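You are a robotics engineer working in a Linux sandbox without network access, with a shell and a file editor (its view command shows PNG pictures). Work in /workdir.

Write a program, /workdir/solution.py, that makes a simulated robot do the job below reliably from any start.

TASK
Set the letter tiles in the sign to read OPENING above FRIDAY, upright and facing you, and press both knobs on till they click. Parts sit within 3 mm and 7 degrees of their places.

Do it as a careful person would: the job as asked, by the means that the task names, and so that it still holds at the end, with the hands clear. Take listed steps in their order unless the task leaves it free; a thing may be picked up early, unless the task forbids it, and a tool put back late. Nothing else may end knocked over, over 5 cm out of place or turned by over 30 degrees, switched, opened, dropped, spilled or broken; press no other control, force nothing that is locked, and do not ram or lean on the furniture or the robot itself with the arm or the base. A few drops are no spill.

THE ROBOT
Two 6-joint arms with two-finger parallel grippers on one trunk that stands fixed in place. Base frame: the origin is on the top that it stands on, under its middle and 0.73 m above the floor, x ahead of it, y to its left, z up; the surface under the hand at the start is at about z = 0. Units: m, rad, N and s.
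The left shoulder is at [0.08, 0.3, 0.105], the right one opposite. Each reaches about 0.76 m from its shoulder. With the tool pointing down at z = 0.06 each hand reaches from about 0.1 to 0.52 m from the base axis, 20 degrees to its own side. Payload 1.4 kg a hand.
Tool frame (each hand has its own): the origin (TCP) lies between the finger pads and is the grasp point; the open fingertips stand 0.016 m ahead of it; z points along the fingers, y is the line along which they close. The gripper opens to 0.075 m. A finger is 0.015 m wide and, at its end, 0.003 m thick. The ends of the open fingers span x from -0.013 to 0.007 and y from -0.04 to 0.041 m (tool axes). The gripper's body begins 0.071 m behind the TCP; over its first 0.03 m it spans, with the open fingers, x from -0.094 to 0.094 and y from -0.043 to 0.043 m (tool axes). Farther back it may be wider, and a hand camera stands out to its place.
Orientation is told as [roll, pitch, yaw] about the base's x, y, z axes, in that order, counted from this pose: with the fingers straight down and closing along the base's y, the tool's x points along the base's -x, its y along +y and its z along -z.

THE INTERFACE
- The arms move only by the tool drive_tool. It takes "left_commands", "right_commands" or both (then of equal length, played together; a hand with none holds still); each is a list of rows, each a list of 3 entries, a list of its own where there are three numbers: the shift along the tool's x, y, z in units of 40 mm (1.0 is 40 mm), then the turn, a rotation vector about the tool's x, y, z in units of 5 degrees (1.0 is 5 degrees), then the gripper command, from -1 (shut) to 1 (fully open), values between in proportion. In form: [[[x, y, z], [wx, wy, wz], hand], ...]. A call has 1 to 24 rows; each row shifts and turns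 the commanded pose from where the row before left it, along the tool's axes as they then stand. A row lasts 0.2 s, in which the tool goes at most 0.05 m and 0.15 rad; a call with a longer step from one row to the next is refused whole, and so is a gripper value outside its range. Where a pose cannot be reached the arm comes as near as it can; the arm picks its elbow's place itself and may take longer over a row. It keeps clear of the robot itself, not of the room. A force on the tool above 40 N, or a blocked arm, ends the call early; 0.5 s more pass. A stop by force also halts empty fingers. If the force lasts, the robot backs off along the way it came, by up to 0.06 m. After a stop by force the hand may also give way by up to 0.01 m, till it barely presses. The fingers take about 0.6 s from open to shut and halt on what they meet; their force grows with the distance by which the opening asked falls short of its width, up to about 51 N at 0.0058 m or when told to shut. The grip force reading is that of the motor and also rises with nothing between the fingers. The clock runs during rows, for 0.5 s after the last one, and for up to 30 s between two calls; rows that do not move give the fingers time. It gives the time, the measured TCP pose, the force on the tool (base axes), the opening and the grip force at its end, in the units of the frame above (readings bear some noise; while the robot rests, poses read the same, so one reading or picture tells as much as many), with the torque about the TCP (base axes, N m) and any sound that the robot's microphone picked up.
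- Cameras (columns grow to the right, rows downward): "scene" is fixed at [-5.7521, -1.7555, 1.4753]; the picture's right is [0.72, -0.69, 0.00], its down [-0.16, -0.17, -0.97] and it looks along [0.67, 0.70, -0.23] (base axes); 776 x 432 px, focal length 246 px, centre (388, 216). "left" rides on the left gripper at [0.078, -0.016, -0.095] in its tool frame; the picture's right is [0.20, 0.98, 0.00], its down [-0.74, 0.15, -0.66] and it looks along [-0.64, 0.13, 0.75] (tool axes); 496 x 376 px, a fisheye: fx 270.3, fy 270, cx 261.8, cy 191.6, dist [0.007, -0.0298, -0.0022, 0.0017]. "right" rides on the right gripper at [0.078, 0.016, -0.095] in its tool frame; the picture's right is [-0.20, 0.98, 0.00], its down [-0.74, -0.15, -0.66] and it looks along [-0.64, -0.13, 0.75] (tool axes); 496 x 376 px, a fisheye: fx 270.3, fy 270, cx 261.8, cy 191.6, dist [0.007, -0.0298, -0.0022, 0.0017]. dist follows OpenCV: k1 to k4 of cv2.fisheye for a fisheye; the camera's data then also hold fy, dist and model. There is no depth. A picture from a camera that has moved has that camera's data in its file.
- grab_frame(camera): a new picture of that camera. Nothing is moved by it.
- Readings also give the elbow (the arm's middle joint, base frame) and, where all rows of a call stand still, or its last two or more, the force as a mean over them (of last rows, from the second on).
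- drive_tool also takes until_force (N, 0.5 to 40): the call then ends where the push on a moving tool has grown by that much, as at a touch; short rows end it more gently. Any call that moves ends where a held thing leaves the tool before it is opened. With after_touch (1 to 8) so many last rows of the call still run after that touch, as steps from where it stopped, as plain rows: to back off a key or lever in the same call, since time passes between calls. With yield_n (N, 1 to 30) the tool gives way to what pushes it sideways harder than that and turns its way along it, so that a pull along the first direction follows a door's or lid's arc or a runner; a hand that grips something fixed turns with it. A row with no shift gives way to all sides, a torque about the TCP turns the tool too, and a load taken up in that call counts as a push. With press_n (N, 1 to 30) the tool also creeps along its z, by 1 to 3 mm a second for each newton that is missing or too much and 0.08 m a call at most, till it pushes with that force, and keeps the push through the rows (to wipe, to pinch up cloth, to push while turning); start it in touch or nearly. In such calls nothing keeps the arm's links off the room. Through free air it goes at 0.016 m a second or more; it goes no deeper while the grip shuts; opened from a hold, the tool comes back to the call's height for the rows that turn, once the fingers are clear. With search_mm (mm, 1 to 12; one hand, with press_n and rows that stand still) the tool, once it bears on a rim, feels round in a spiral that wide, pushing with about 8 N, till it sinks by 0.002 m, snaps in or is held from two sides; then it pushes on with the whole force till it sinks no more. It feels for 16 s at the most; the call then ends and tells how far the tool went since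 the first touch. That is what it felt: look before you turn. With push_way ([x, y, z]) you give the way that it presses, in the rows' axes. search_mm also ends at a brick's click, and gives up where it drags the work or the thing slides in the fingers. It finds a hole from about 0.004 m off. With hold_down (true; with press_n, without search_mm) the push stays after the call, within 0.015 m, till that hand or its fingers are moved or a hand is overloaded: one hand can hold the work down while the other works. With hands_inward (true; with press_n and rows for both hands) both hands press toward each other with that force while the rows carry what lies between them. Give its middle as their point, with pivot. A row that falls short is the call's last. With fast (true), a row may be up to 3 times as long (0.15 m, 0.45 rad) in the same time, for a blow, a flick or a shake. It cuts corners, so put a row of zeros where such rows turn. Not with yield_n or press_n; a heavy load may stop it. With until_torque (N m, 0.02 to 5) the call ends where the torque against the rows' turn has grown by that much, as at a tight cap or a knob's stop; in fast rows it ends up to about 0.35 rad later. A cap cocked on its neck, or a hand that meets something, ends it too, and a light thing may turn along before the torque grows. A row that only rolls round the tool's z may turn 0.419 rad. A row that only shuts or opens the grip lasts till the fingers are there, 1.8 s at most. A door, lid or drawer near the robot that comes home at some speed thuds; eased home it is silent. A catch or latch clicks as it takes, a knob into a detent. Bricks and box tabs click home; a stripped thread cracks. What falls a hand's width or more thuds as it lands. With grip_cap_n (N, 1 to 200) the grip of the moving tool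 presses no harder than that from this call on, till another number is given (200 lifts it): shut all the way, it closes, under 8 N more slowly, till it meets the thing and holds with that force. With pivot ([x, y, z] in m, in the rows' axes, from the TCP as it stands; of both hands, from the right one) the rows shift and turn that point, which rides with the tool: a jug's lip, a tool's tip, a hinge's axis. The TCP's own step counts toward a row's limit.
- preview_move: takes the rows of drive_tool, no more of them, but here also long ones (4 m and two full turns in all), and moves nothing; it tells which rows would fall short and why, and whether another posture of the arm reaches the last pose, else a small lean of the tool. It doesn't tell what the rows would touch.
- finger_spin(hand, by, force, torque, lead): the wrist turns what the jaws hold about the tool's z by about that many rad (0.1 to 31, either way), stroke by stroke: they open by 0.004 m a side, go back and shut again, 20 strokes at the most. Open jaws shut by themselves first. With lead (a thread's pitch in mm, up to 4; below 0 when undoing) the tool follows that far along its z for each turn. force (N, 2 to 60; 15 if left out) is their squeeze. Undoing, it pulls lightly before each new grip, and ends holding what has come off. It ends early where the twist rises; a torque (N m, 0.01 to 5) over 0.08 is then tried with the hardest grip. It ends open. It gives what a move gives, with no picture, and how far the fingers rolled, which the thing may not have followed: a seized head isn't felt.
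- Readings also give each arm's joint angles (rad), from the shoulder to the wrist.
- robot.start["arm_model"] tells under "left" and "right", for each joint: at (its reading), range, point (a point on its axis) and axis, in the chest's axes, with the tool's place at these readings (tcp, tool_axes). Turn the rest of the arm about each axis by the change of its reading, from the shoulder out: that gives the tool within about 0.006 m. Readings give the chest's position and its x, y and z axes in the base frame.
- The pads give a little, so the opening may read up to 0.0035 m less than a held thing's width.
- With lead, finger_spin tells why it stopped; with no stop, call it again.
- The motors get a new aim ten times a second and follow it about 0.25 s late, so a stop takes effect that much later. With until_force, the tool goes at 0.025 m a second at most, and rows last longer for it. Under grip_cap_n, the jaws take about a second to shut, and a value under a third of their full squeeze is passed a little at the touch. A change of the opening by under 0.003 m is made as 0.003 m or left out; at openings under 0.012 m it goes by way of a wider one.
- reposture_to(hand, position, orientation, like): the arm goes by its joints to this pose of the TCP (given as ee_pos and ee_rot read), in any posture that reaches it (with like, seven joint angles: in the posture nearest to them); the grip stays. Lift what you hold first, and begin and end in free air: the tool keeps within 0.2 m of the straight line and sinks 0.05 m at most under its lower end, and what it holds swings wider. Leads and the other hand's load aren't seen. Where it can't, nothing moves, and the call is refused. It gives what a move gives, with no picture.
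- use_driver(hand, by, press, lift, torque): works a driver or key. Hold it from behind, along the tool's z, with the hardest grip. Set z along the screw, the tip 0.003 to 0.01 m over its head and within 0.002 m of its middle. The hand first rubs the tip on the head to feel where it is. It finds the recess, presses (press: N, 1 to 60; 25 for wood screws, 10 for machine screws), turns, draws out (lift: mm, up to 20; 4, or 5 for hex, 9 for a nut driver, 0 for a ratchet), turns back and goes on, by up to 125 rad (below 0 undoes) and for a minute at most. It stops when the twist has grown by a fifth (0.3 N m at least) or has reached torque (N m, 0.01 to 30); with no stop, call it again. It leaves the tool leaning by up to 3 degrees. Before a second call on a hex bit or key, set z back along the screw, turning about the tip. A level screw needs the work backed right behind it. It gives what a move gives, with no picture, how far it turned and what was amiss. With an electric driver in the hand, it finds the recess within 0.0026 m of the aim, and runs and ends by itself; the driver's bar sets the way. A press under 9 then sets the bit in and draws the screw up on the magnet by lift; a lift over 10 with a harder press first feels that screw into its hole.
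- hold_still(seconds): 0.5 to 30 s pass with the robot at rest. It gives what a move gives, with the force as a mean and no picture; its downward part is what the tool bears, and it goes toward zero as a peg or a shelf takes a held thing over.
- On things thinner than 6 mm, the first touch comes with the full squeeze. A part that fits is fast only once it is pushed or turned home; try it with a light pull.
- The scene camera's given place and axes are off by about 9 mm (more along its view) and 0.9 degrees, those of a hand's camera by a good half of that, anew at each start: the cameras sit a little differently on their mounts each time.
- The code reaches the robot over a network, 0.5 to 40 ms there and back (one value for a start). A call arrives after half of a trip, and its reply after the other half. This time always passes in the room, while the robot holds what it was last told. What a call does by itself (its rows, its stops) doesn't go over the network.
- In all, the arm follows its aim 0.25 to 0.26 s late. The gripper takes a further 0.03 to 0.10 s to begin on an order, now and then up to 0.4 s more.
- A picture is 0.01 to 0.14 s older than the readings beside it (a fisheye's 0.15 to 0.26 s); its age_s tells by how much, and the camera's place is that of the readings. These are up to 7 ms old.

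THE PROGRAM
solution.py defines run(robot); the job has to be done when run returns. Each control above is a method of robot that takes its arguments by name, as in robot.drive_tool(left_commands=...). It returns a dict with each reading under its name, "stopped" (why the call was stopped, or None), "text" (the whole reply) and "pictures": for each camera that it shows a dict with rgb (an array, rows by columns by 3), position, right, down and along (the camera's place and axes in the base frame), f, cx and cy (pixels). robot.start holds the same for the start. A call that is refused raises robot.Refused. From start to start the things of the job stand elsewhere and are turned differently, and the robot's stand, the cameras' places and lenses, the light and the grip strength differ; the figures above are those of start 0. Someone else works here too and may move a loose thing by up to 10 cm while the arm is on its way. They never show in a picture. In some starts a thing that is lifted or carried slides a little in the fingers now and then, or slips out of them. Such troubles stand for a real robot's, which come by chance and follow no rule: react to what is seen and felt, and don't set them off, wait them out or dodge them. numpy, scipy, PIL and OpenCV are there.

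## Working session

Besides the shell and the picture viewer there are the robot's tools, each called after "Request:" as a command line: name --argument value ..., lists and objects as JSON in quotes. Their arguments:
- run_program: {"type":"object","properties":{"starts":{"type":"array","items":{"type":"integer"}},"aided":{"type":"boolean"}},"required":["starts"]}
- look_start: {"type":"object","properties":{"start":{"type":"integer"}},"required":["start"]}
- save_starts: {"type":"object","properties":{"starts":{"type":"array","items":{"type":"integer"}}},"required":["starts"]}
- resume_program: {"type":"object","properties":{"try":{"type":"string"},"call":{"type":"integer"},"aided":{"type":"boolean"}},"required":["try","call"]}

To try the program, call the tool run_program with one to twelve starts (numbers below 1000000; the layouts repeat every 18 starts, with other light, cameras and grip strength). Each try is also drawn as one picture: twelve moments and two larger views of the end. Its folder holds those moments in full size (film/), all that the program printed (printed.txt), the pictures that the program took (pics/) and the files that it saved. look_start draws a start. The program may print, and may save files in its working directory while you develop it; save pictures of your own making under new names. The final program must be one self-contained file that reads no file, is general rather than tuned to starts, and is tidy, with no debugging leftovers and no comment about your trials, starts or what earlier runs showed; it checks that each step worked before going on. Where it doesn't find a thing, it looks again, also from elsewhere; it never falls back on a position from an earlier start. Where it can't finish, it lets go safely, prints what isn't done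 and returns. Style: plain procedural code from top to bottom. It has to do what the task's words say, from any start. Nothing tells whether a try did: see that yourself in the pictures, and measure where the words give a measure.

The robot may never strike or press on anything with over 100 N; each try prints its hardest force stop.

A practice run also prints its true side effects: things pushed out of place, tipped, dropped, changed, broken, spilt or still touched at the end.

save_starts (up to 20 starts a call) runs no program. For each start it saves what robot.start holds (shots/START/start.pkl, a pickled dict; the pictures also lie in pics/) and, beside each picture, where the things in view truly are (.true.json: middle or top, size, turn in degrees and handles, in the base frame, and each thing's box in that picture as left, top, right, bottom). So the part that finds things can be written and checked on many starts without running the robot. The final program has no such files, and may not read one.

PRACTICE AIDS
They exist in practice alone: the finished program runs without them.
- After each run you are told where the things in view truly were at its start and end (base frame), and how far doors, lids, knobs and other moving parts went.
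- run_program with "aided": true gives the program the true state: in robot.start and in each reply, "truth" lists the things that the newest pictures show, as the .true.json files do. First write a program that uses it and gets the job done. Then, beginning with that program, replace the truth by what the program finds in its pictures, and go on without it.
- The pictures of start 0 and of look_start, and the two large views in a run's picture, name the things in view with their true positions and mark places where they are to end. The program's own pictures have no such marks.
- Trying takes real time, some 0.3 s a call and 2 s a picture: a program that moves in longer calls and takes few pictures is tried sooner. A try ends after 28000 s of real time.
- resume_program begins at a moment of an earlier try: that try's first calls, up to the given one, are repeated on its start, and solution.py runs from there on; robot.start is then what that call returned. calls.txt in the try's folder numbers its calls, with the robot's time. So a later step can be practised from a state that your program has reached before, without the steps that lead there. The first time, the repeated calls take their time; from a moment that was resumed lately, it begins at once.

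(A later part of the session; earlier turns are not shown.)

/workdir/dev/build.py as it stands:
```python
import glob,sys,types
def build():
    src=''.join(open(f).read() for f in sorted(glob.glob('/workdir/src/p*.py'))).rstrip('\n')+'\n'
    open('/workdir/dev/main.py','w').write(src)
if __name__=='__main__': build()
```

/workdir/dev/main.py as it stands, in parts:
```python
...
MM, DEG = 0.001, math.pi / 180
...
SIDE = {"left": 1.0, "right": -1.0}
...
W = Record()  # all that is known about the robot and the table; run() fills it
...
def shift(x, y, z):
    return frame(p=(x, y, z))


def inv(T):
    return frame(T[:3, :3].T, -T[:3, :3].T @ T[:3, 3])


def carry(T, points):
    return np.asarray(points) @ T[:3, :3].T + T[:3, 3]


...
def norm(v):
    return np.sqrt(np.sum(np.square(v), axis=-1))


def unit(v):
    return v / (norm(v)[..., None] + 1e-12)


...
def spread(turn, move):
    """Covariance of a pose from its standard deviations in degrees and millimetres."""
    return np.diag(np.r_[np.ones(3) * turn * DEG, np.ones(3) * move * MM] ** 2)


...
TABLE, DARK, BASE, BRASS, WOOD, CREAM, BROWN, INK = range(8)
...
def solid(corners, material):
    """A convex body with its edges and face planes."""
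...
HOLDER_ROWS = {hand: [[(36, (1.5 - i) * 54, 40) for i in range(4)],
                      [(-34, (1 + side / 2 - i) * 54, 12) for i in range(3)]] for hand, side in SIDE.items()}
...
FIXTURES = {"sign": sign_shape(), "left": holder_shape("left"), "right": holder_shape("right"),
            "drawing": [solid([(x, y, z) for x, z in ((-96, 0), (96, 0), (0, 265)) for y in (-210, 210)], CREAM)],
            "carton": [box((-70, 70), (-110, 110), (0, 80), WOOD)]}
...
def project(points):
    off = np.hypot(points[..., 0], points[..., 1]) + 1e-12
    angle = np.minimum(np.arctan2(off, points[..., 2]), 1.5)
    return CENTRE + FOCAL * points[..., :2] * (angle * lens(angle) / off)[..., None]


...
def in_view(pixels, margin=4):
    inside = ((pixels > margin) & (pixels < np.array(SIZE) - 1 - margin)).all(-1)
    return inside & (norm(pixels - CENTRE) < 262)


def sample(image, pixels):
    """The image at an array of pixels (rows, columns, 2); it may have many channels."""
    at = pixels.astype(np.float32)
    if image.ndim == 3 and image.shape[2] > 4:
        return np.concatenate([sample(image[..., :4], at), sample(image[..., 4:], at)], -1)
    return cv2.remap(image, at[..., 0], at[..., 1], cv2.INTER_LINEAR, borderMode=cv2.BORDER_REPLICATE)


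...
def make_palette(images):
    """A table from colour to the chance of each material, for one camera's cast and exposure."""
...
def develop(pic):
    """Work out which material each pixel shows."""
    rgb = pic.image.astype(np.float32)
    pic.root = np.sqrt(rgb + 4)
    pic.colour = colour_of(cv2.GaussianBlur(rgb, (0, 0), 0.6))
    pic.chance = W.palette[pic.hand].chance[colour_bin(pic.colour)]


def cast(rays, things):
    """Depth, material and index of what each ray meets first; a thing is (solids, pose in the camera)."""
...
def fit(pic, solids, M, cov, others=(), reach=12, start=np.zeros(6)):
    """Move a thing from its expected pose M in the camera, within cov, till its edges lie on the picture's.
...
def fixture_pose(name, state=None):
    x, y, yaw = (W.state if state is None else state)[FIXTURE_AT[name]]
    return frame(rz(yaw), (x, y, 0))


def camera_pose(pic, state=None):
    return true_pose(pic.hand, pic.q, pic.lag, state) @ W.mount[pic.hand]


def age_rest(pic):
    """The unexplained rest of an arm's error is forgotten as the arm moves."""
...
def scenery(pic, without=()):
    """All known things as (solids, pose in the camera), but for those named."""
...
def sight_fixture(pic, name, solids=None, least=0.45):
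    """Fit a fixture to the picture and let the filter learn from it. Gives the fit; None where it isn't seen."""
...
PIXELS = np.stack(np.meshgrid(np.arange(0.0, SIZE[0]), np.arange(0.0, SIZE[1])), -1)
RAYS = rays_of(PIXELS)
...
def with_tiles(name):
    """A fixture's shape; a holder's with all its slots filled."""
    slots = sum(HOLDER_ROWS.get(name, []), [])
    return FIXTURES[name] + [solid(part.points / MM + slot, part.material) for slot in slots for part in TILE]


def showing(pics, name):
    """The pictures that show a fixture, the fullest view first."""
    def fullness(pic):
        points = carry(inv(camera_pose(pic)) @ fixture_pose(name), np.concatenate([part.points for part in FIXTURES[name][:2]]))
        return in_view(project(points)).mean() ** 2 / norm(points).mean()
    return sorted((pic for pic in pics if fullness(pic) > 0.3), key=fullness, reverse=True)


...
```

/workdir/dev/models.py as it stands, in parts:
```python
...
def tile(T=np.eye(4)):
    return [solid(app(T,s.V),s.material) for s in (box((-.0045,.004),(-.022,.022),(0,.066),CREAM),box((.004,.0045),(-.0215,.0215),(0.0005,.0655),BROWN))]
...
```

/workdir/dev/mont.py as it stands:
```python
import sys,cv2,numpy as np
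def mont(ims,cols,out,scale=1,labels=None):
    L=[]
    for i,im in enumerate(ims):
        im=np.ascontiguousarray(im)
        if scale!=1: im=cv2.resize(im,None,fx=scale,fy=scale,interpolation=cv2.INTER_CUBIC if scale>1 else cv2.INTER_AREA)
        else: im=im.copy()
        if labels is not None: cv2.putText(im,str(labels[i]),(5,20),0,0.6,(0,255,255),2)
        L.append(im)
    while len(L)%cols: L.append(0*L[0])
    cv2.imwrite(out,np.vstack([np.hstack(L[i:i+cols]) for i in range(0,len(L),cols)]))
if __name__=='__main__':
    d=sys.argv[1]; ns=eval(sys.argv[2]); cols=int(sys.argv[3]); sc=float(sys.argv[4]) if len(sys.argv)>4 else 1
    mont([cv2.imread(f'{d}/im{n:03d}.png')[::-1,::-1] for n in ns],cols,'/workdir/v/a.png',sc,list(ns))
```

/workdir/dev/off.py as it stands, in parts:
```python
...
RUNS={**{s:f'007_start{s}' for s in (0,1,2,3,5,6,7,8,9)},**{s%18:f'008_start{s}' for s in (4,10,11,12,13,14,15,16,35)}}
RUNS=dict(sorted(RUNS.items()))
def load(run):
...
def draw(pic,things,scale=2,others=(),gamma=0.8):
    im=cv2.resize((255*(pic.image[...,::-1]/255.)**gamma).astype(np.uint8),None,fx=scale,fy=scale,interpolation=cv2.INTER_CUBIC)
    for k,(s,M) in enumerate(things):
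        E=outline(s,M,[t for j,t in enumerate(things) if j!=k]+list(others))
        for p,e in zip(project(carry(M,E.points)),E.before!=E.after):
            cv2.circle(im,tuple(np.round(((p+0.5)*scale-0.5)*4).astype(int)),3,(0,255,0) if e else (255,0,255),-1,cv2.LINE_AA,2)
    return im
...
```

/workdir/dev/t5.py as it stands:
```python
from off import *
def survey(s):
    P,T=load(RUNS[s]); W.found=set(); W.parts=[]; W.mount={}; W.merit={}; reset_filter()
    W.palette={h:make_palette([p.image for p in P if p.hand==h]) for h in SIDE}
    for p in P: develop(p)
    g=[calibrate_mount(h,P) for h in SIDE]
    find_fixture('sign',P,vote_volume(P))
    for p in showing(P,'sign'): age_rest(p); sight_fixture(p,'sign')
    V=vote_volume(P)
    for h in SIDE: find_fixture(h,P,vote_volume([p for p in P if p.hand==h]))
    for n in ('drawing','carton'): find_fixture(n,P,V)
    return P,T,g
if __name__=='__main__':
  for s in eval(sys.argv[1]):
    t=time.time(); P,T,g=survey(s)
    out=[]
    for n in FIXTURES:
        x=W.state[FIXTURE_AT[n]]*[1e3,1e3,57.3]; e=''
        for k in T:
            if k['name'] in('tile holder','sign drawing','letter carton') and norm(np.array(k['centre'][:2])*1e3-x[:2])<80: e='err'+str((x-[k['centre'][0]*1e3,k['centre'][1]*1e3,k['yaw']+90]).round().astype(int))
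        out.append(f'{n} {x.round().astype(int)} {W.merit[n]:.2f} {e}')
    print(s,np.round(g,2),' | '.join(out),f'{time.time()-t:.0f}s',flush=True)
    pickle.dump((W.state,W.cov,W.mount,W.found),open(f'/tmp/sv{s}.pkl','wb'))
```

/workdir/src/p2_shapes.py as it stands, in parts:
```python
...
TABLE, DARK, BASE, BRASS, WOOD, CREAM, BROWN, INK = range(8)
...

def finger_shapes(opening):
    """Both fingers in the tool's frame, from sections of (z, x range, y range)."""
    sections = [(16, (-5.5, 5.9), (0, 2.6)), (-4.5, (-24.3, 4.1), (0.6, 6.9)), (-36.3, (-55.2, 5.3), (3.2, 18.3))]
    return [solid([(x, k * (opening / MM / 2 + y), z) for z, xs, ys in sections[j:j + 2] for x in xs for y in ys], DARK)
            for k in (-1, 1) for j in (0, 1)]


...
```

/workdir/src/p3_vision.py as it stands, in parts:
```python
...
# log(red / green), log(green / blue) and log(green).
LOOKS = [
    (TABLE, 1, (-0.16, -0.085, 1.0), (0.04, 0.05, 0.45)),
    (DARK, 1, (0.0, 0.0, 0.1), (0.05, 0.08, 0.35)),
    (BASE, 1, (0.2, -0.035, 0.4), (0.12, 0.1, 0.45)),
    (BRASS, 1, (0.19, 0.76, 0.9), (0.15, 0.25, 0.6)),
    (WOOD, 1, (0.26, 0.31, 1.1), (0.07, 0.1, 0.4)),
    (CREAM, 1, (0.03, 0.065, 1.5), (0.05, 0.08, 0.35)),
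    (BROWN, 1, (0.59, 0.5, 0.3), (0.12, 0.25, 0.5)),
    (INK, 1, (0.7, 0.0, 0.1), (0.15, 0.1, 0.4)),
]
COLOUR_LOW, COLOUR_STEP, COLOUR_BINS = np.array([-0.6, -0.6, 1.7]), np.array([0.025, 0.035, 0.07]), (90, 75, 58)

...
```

```bash
cd /workdir/dev; cat > t6.py <<'E'
from off import *
from t5 import survey
# labelled colours
D={k:[] for k in range(10)}; ims=[]
for s in (0,2,3,4,7,8,11,12,13,15,17):
    P,T=load(RUNS[s]); W.state,W.cov,W.mount,W.found=pickle.load(open(f'/tmp/sv{s}.pkl','rb')); W.parts=[]; W.posture={h:np.zeros(6) for h in SIDE}
    W.palette={h:make_palette([p.image for p in P if p.hand==h]) for h in SIDE}
    tab={h:[] for h in SIDE}
    for p in P:
        develop(p); age_rest(p); ok={}
        for n in ('sign','left','right'):
            r=sight_fixture(p,n,with_tiles(n)); ok[n]=bool(r and r.agrees and r.good>0.6)
        if not any(ok.values()): continue
        view=inv(camera_pose(p)); th=[(p.gripper,inv(W.mount[p.hand]))]+[(with_tiles(n),view@fixture_pose(n)) for n in ok]
        R=RAYS.reshape(-1,3); d,m,i=cast(R,th); C=camera_pose(p); Rw=R@C[:3,:3].T
        X=C[:3,3]+Rw*np.minimum(d,np.where(Rw[:,2]<0,-C[2,3]/Rw[:,2],9))[:,None]
        lab=m.copy(); lab[(i<0)&~((X[:,0]>0.15)&(X[:,0]<0.42)&(abs(X[:,1]-W.state[73])<0.3))]=-1
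        for k,n in enumerate(ok):
            if not ok[n]: lab[i==k+1]=-1
        lab[(i==0)&(carry(W.mount[p.hand],R*np.minimum(d,1)[:,None])[:,2]<-0.036)]=-1
        lab[~in_view(PIXELS).ravel()]=-1; lab=lab.reshape(376,496); col=p.colour-W.palette[p.hand].body
        if s in(0,3,8) and p.n in (9,19) or s==2 and p.n in (7,19):
            ims.append(draw(p,[(FIXTURES['drawing'],view@fixture_pose('drawing'))],1.3,th))
        clip=p.image.max(-1)>250
        for k in range(7):
            e=cv2.erode(np.uint8(lab==k),np.ones((3,3) if k in(BRASS,BROWN) else (5,5)))>0
            v=col[e&~clip]
            if k==TABLE and len(v)>2000: tab[p.hand].append(np.median(v,0))
            if len(v): D[k].append(v[np.random.permutation(len(v))[:600]])
    print(s,[np.median(tab[h],0) for h in SIDE if tab[h]])
pickle.dump(D,open('/tmp/col.pkl','wb')); mont(ims,3,'../v/a.png')
E
python3 t6.py; cat > t7.py <<'E'
from off import *
D=pickle.load(open('/tmp/col.pkl','rb'))
def gmm(X,K):
    r=np.random.default_rng(1); best=None
    for t in range(4):
        mu=X[r.choice(len(X),K)]; sd=np.tile(X.std(0),(K,1)); w=np.ones(K)/K
        for _ in range(60):
            d=(((X[:,None]-mu)/sd)**2).sum(-1); p=w*(1+d/7)**-5/sd.prod(1); ll=np.log(p.sum(1)).mean(); p/=p.sum(1,keepdims=True); u=p*10/(7+d)
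            w=p.mean(0); mu=u.T@X/u.sum(0)[:,None]; sd=np.sqrt(np.einsum('nk,nkd->kd',u,(X[:,None]-mu)**2)/p.sum(0)[:,None])+1e-4
        if best is None or ll>best[0]: best=(ll,w,mu,sd)
    return best[1:]
for k,K in zip(range(7),(2,2,3,3,3,5,3)):
    X=np.concatenate(D[k]); X=X[np.random.permutation(len(X))[:15000]]
    for w,m,s in zip(*gmm(X,K)): print('TABLE DARK BASE BRASS WOOD CREAM BROWN'.split()[k],round(w,2),m.round(2),s.round(3))
E
python3 t7.py
```

```text
0 [array([-0.162, -0.09 ,  1.272], dtype=float32), array([-0.149, -0.074,  1.17 ], dtype=float32)]
2 [array([-0.175, -0.088,  1.365], dtype=float32), array([-0.158, -0.077,  1.135], dtype=float32)]
3 [array([-0.162, -0.076,  1.254], dtype=float32), array([-0.167, -0.109,  1.349], dtype=float32)]
4 [array([-0.17 , -0.075,  1.307], dtype=float32), array([-0.174, -0.111,  1.117], dtype=float32)]
7 [array([-0.151, -0.081,  1.556], dtype=float32), array([-0.14 , -0.052,  1.129], dtype=float32)]
8 [array([-0.198, -0.112,  1.443], dtype=float32), array([-0.17 , -0.084,  1.231], dtype=float32)]
11 [array([-0.156, -0.097,  1.372], dtype=float32), array([-0.143, -0.062,  1.143], dtype=float32)]
12 [array([-0.171, -0.094,  1.439], dtype=float32), array([-0.175, -0.089,  1.31 ], dtype=float32)]
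13 [array([-0.158, -0.089,  1.217], dtype=float32), array([-0.15 , -0.073,  1.311], dtype=float32)]
15 [array([-0.146, -0.087,  1.271], dtype=float32), array([-0.142, -0.077,  1.372], dtype=float32)]
17 [array([-0.164, -0.112,  1.446], dtype=float32), array([-0.156, -0.118,  1.267], dtype=float32)]
TABLE 0.67 [-0.16 -0.09  1.3 ] [0.015 0.015 0.133]
TABLE 0.33 [-0.15 -0.07  1.17] [0.015 0.015 0.138]
DARK 0.31 [ 0.02  0.05 -0.07] [0.033 0.035 0.218]
DARK 0.69 [-0.01 -0.01  0.16] [0.023 0.027 0.148]
BASE 0.32 [ 0.17 -0.01  0.56] [0.029 0.022 0.238]
BASE 0.28 [ 0.1  -0.05  0.61] [0.032 0.021 0.196]
BASE 0.4 [ 0.27  0.1  -0.1 ] [0.035 0.043 0.199]
BRASS 0.17 [ 0.41  0.88 -0.15] [0.057 0.154 0.277]
BRASS 0.4 [0.27 0.69 0.49] [0.047 0.113 0.243]
BRASS 0.43 [0.15 0.48 0.84] [0.051 0.094 0.248]
WOOD 0.29 [0.25 0.36 0.81] [0.021 0.035 0.184]
WOOD 0.36 [0.2  0.28 1.05] [0.018 0.029 0.183]
WOOD 0.35 [0.15 0.22 1.32] [0.017 0.023 0.181]
CREAM 0.14 [0.21 0.14 0.83] [0.066 0.059 0.181]
CREAM 0.3 [0.04 0.07 1.5 ] [0.019 0.029 0.137]
CREAM 0.11 [0.53 0.21 0.17] [0.154 0.123 0.25 ]
CREAM 0.37 [0.08 0.11 1.26] [0.028 0.034 0.148]
CREAM 0.08 [-0.02 -0.    1.79] [0.034 0.036 0.085]
BROWN 0.11 [0.23 0.23 0.73] [0.035 0.038 0.106]
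BROWN 0.3 [0.32 0.33 0.51] [0.027 0.039 0.122]
BROWN 0.59 [0.41 0.47 0.52] [0.03  0.049 0.135]
```

View /workdir/v/a.png

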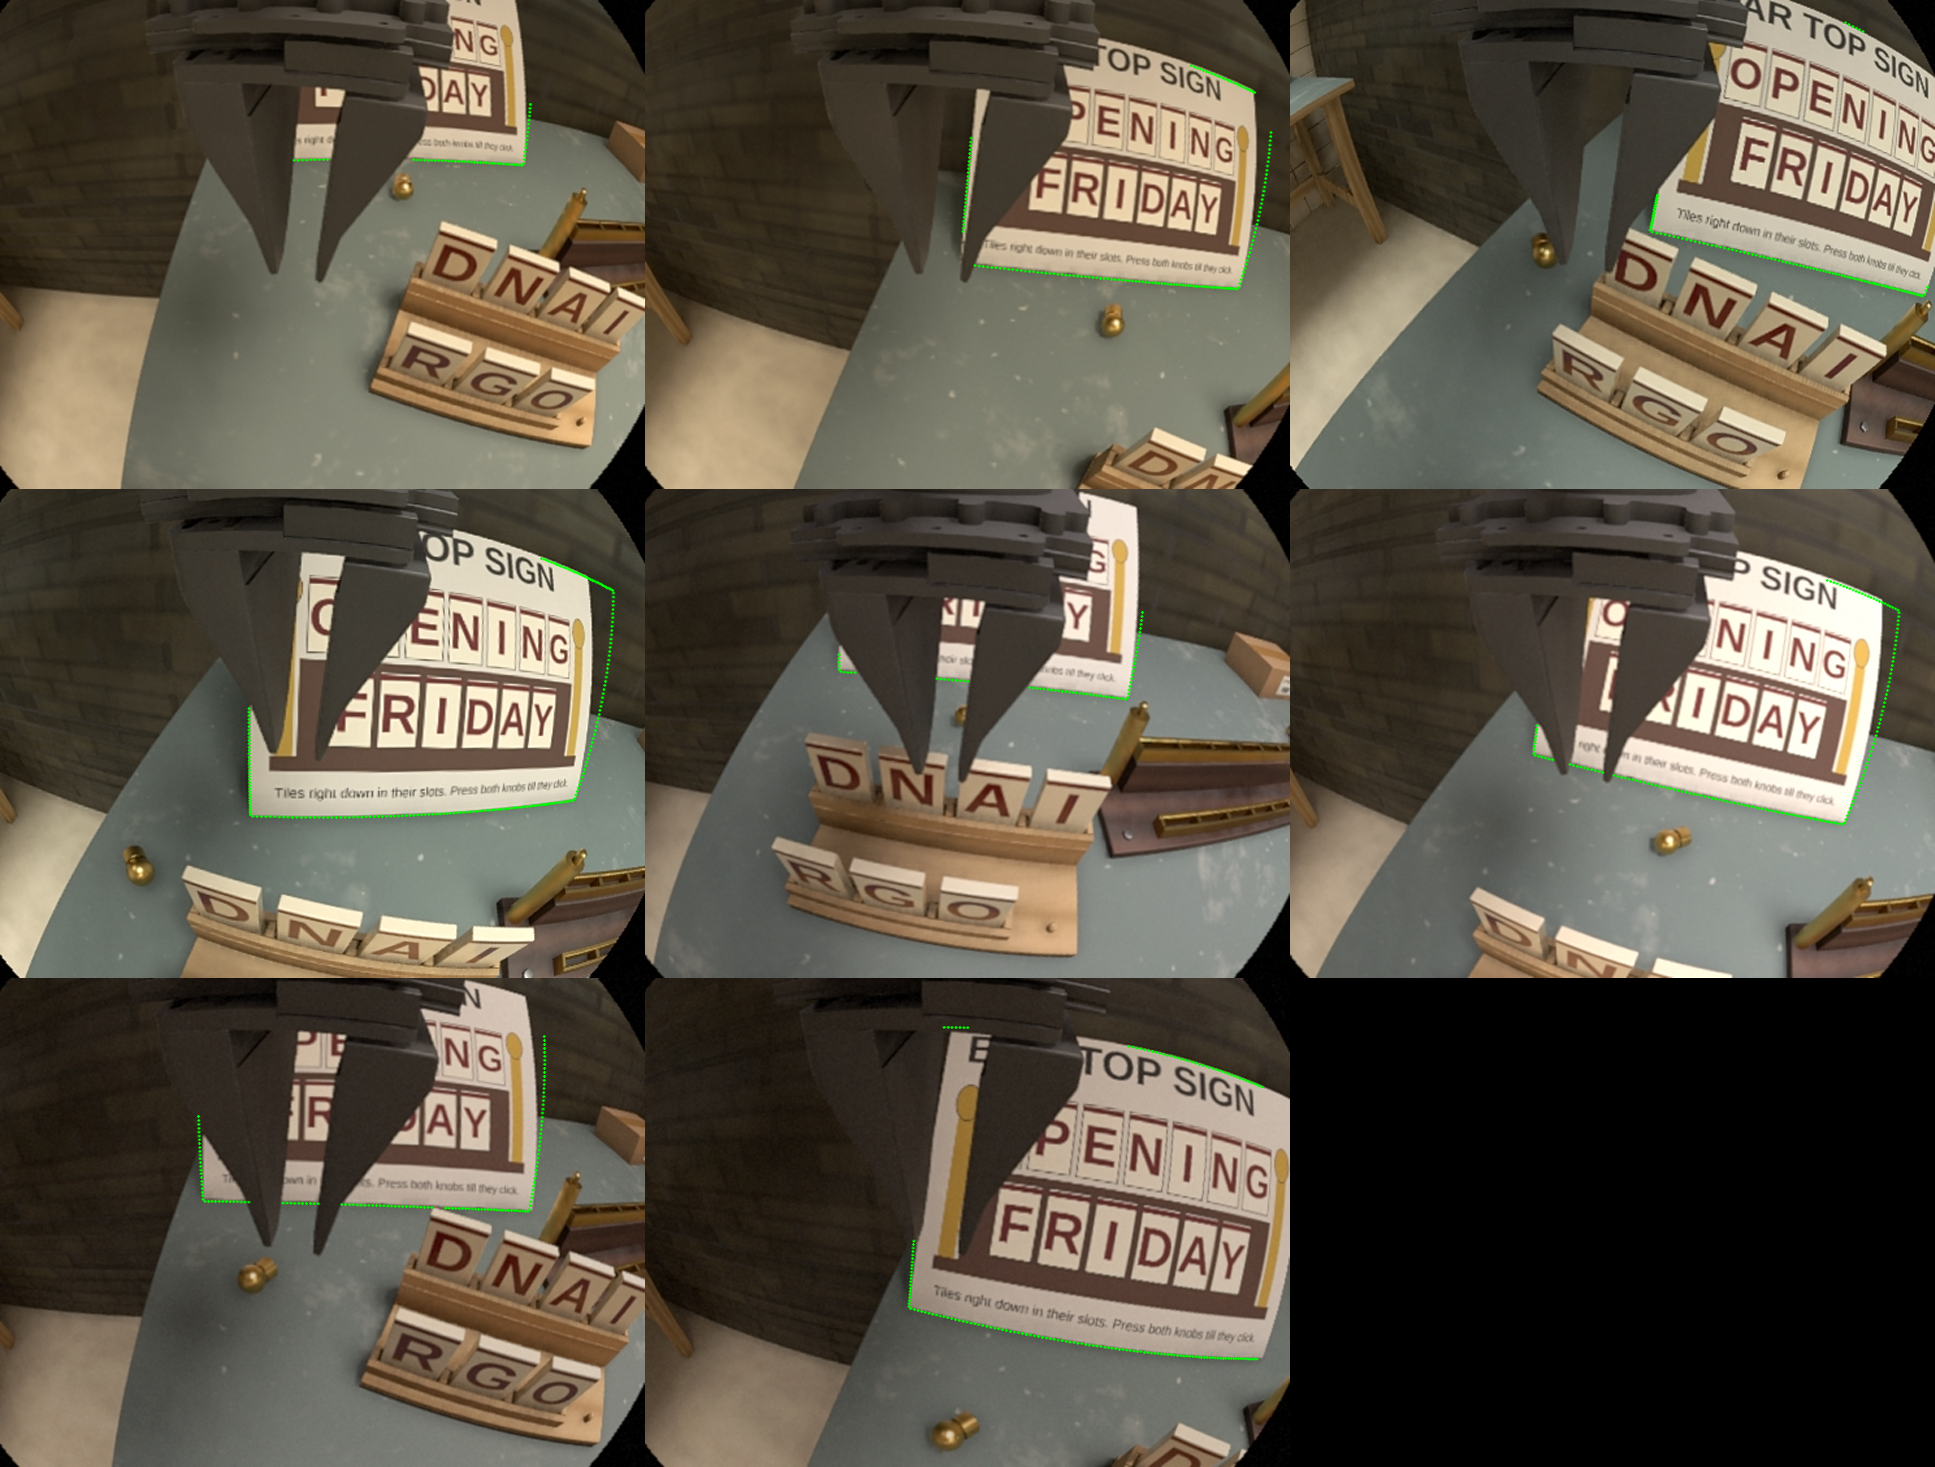

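```bash
cd /workdir/dev; cat > t8.py <<'E'
from off import *
ims=[]
for s,n in ((2,19),(8,19),(3,19)):
    P,T=load(RUNS[s]); W.state,W.cov,W.mount,W.found=pickle.load(open(f'/tmp/sv{s}.pkl','rb')); W.parts=[]
    W.palette={h:make_palette([p.image for p in P if p.hand==h]) for h in SIDE}
    p=P[n-1]; develop(p); M=inv(camera_pose(p))@fixture_pose('drawing')
    S=[solid([(x, y, z) for x, z in ((-96, 0), (96, 0), (39, 265)) for y in (-210, 210)], CREAM)]
    f=fit(p,S,M,spread(1,5),scenery(p,['drawing']),12); print(f.good,f.change)
    u,v=np.meshgrid(np.arange(230,-230,-.75),np.arange(310,-10,-.75))
    X=np.stack([-96+v*135/297,u,v*265/297],-1)*MM
    im=sample(p.image,project(carry(f.M,X)))[...,::-1].copy()
    for k in range(0,301,50): cv2.line(im,(0,int((310-k)/.75)),(620,int((310-k)/.75)),(0,255,0),1)
    for k in range(-200,201,50): cv2.line(im,(int((230-k)/.75),0),(int((230-k)/.75),430),(0,255,0),1)
    ims.append(im)
mont(ims,3,'../v/a.png')
E
python3 t8.py
```

```text
0.9077669902912622 [ 0.     0.007  0.     0.001  0.001 -0.001]
0.5 [ 0.004  0.003  0.     0.001  0.    -0.   ]
0.6787878787878788 [-0.002  0.007 -0.     0.     0.002 -0.   ]
```

View /workdir/v/a.png

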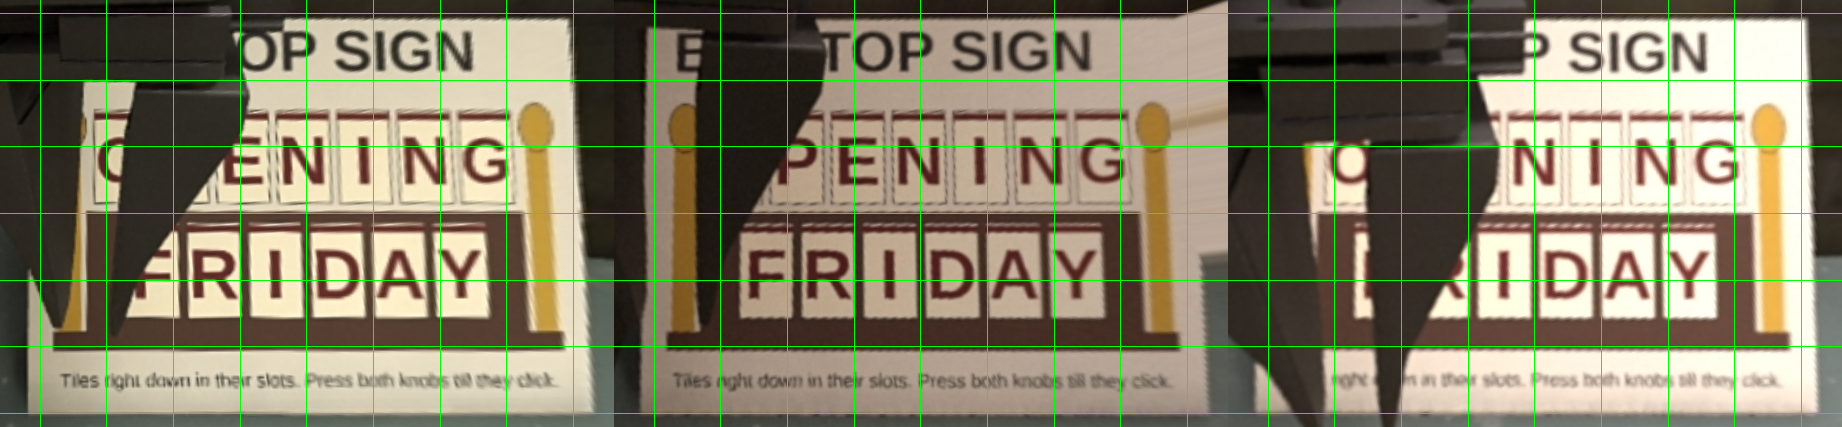

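```bash
cd /workdir/src; python3 - <<'E'
import re
s=open('p3_vision.py').read()
a=s.index('LOOKS = ['); b=s.index('COLOUR_LOW,')
s=s[:a]+'''LOOKS = [
    (TABLE, 1.5, (-0.16, -0.085, 1.25), (0.025, 0.025, 0.22)), (TABLE, 0.5, (-0.135, -0.06, 0.7), (0.03, 0.035, 0.35)),
    (DARK, 1.0, (-0.01, -0.01, 0.15), (0.03, 0.035, 0.22)), (DARK, 0.5, (0.02, 0.05, -0.1), (0.04, 0.045, 0.3)),
    (BASE, 0.6, (0.14, -0.03, 0.55), (0.05, 0.035, 0.28)), (BASE, 0.4, (0.27, 0.1, -0.1), (0.05, 0.055, 0.3)),
    (BRASS, 0.4, (0.35, 0.8, 0.1), (0.08, 0.16, 0.4)), (BRASS, 0.6, (0.17, 0.56, 0.85), (0.07, 0.12, 0.45)),
    (WOOD, 0.45, (0.25, 0.36, 0.8), (0.035, 0.05, 0.3)), (WOOD, 0.55, (0.17, 0.25, 1.2), (0.035, 0.045, 0.25)),
    (CREAM, 0.7, (0.06, 0.09, 1.35), (0.04, 0.045, 0.28)), (CREAM, 0.4, (-0.01, 0.01, 1.6), (0.03, 0.04, 0.25)),
    (BROWN, 0.5, (0.39, 0.43, 0.5), (0.055, 0.065, 0.25)),
    (INK, 0.4, (0.6, 0.21, 0.15), (0.14, 0.11, 0.3)), (INK, 0.1, (0.32, 0.15, 0.65), (0.07, 0.06, 0.2)),
]
'''+s[b:]
open('p3_vision.py','w').write(s)
s=open('p2_shapes.py').read()
s=s.replace('''def finger_shapes(''','''def drawing_shape():
    """A leaning sheet with a picture of the finished sign on it."""
    def patch(ys, heights, proud, material):
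        return solid([(-96 + z * 184 / 265 - d, y, z) for y in ys for z in heights for d in (0, proud)], material)
    return [solid([(x, y, z) for x, z in ((-96, 0), (96, 0), (88, 265)) for y in (-210, 210)], CREAM),
            patch((-194, 194), (41, 53), 0.3, BASE), patch((-171, 171), (53, 131), 0.3, BASE),
            patch((-142, 142), (61, 119), 0.6, CREAM), patch((-192, -175), (53, 200), 0.3, BRASS),
            patch((175, 192), (53, 200), 0.3, BRASS)]


def finger_shapes(''')
s=re.sub(r'"drawing": \[solid.*\n\s+"carton"','"drawing": drawing_shape(), "carton"',s)
open('p2_shapes.py','w').write(s)
E
cd ../dev; cat > both.sh <<'E'
export OMP_NUM_THREADS=1 OPENBLAS_NUM_THREADS=1
(python3 $1 "range(0,9)" > /tmp/a.txt 2>&1 & sleep 1; python3 $1 "range(9,18)" > /tmp/b.txt 2>&1; wait); cat /tmp/a.txt /tmp/b.txt
E
bash both.sh t5.py | sed 's/err\[[^]]*\] | right/| right/'
```

```text
0 [0.47 0.58] sign [ 295 -208    0] 0.92  | left [203  85 -25] 0.86 | right [ 353 -558  -27] 0.88 err[-17  -9   0] | drawing [633 109   2] 0.85 err[-9 -3 -1] | carton [ 633 -609    6] 0.90  9s
1 [0.01 0.59] sign [305   3   0] 0.91  | left [388 341 -34] 0.80 | right [ 437 -297  -26] 0.94 err[-5  3  1] | drawing [624 272   2] 0.68  | carton [ 645 -397    6] 0.71  10s
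2 [0.55 0.42] sign [ 306 -104    1] 0.86  | left [250 249  -4] 0.91 | right [ 262 -472   10] 0.65 err[ 3 15  0] | drawing [554 162  11] 0.60 err[-5 -4 -1] | carton [ 653 -481    6] 0.73  10s
3 [0.56 0.67] sign [ 303 -103    0] 0.97  | left [238 255  -9] 0.89 | right [ 296 -484  -27] 0.94 err[-9 -3  0] | drawing [615 192  -6] 0.74 err[-6 -1 -2] | carton [ 641 -506    6] 0.71  8s
4 [0.54 0.67] sign [ 300 -101    0] 0.95  | left [359 296  36] 0.85 | right [ 395 -490    4] 0.86 err[-12  -3  -1] | drawing [608 176   0] 0.59  | carton [ 653 -505    5] 0.46  10s
5 [0.   0.54] sign [ 306 -103   -1] 0.93  | left [219 243 -16] 0.89 | right [ 301 -459   13] 0.86 err[-9 -4 -1] | drawing [487 146  16] 0.52 err[-11  -9  -1] | carton [ 643 -507    5] 0.87  9s
6 [0.59 0.74] sign [305 202   0] 0.91  | left [246 584  -5] 0.92 | right [ 397 -175  -36] 0.81  | drawing [565 508  -5] 0.69  | carton [ 643 -203    6] 0.35  9s
7 [0.   0.57] sign [ 295 -105    0] 0.91  | left [394 269   2] 0.76 | right [ 231 -502   -3] 0.84 err[-18  -6   0] | drawing [610 148   7] 0.72  | carton [ 633 -508    6] 0.93  7s
8 [0.36 0.53] sign [ 311 -197    0] 0.88  | left [222  98 -30] 0.83 | right [ 295 -543  -11] 0.89 err[3 2 0] | drawing [539 156  -7] 0.61 err[-3 10  0] | carton [ 654 -599    6] 0.96  8s
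9 [0.   0.51] sign [ 321 -201    0] 0.89  | left [360 137 -19] 0.79 | right [ 331 -556  -30] 0.92 err[ 7 -2 -1] | drawing [594  80   1] 0.67 err[10 -4  0] | carton [ 657 -605    6] 0.94  10s
10 [0.   0.53] sign [ 311 -147    0] 0.92  | left [241 241 -37] 0.79 | right [ 257 -544   20] 0.89 err[1 2 0] | drawing [605 210  -5] 0.68 err[ 3  4 -1] | carton [ 653 -546    6] 0.93  10s
11 [0.   0.63] sign [ 315 -102    1] 0.88  | left [427 228 -13] 0.77 | right [ 451 -338    8] 0.93 err[6 0 1] | drawing [638 263   0] 0.62  | carton [ 660 -496    7] 0.59  9s
12 [0.   0.58] sign [ 198 -183    0] 0.60  | left [308 107 -21] 0.74 | right [ 171 -520    2] 0.80 err[-10  14   0] | drawing [530 129  -7] 0.46 err[ -8 -19  -3] | carton [ 541 -583    6] 0.93  9s
13 [0.48 0.65] sign [ 305 -199    0] 0.88  | left [276 165 -18] 0.84 | right [ 449 -540  -10] 0.89  | drawing [531 130   0] 0.65  | carton [0 0 0] 0.00  10s
14 [0.07 0.63] sign [307  -2   0] 0.90  | left [430 336   3] 0.79 | right [ 461 -284  -20] 0.93 err[-3 -2  0] | drawing [625 263  -1] 0.67  | carton [ 647 -402    6] 0.71  10s
15 [0.53 0.65] sign [307 200   0] 0.94  | left [263 579  -2] 0.91 | right [ 272 -166   23] 0.86 err[-6 -2  0] | drawing [619 487  -5] 0.56  | carton [ 643 -204    6] 0.68  9s
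16 [0.   0.58] sign [300  -5   0] 0.88  | left [369 338   7] 0.80 | right [ 421 -247  -36] 0.87  | drawing [598 341   0] 0.57  | carton [ 638 -407    6] 0.82  8s
17 [0.   0.53] sign [311  -1   0] 0.89  | left [277 377 -30] 0.83 | right [ 420 -346   -5] 0.94  | drawing [581 234  17] 0.64  | carton [ 654 -399    7] 0.65  8s
```

```bash
cd /workdir/dev; cat >> off.py <<'E'
def restore(s):
    P,T=load(RUNS[s]); W.state,W.cov,W.mount,W.found=pickle.load(open(f'/tmp/sv{s}.pkl','rb')); W.parts=[]; W.posture={h:np.zeros(6) for h in SIDE}
    W.palette={h:make_palette([p.image for p in P if p.hand==h]) for h in SIDE}
    for p in P: develop(p)
    return P,T
E
cat > t9.py <<'E'
from off import *
rows=[]
for s in (3,15,2,6):
    P,T=restore(s)
    for h in SIDE:
        best={}
        for p in showing(P,h)[:6]:
            age_rest(p); r=sight_fixture(p,h,with_tiles(h))
            if not r or not r.agrees: continue
            for k,sl in enumerate(sum(HOLDER_ROWS[h],[])):
                M=r.M@shift(*np.array(sl)*MM); u,v=np.meshgrid(np.arange(25,-25,-.4),np.arange(70,0,-.4)); X=carry(M,np.stack([-4.5+0*u,u,v],-1)*MM)
                px=project(X); d,m,i=cast(unit(X[::5,::5].reshape(-1,3)),scenery(p)[:1]); free=(i<0).mean()*in_view(px).mean()
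                sc=free**8*(-unit(M[:3,3])@-M[:3,0])/norm(M[:3,3])**2
                if sc>best.get(k,(0,))[0]: best[k]=(sc,sample(p.image,px)[...,::-1])
        rows+=[best[k][1] for k in range(7)]
mont(rows,14,'../v/a.png')
E
python3 t9.py
```

```text
(no output)
```

View /workdir/v/a.png

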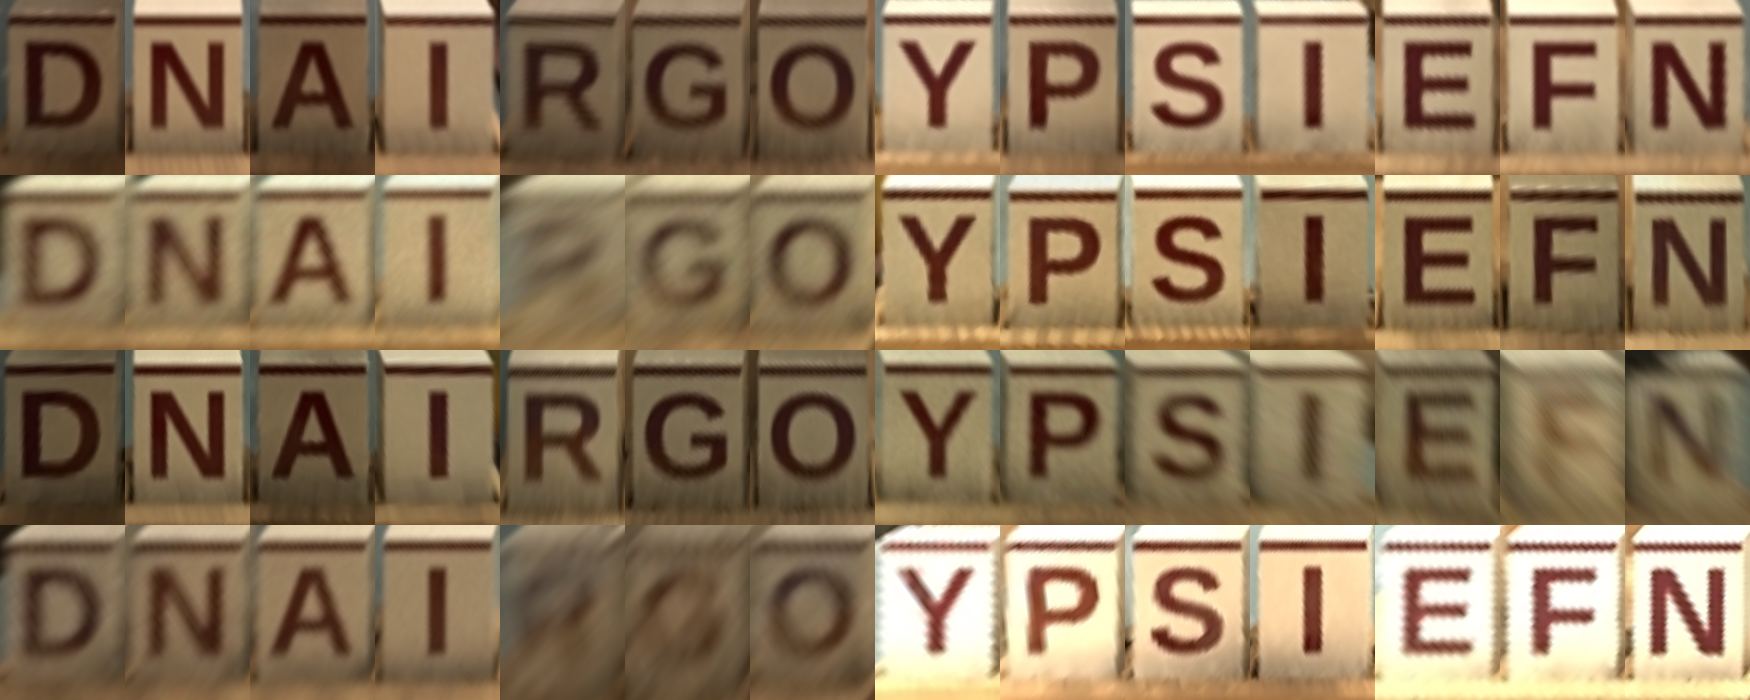

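```bash
cd /workdir/dev; ls ../runs/009_start40/film | head -20; cat > t10.py <<'E'
from off import *
ims=[]
for s,ns in ((0,(4,13,24)),(3,(4,13,24))):
    P,T=load(RUNS[s])
    for n in ns:
        im=P[n-1].image[...,::-1]; im=im[:260,:170] if P[n-1].hand=='right' else im[:260,-170:]
        ims.append((255*(im/255.)**0.55).astype(np.uint8))
mont(ims,6,'../v/a.png',1.8)
E
python3 t10.py; python3 - <<'E'
import cv2,glob
f=sorted(glob.glob('/workdir/runs/009_start40/film/*'))
a=cv2.imread(f[5]); b=cv2.imread('/workdir/v/a.png'); print(a.shape)
import numpy as np
a=cv2.resize((255*(a/255.)**0.6).astype(np.uint8),(b.shape[1],int(a.shape[0]*b.shape[1]/a.shape[1])),interpolation=cv2.INTER_CUBIC)
cv2.imwrite('/workdir/v/a.png',np.vstack([b,a]))
E
```

```text
00_0s.png
01_7s.png
02_13s.png
03_18s.png
04_24s.png
05_30s.png
06_41s.png
07_47s.png
08_54s.png
09_60s.png
10_66s.png
11_66s.png
(400, 640, 3)
```

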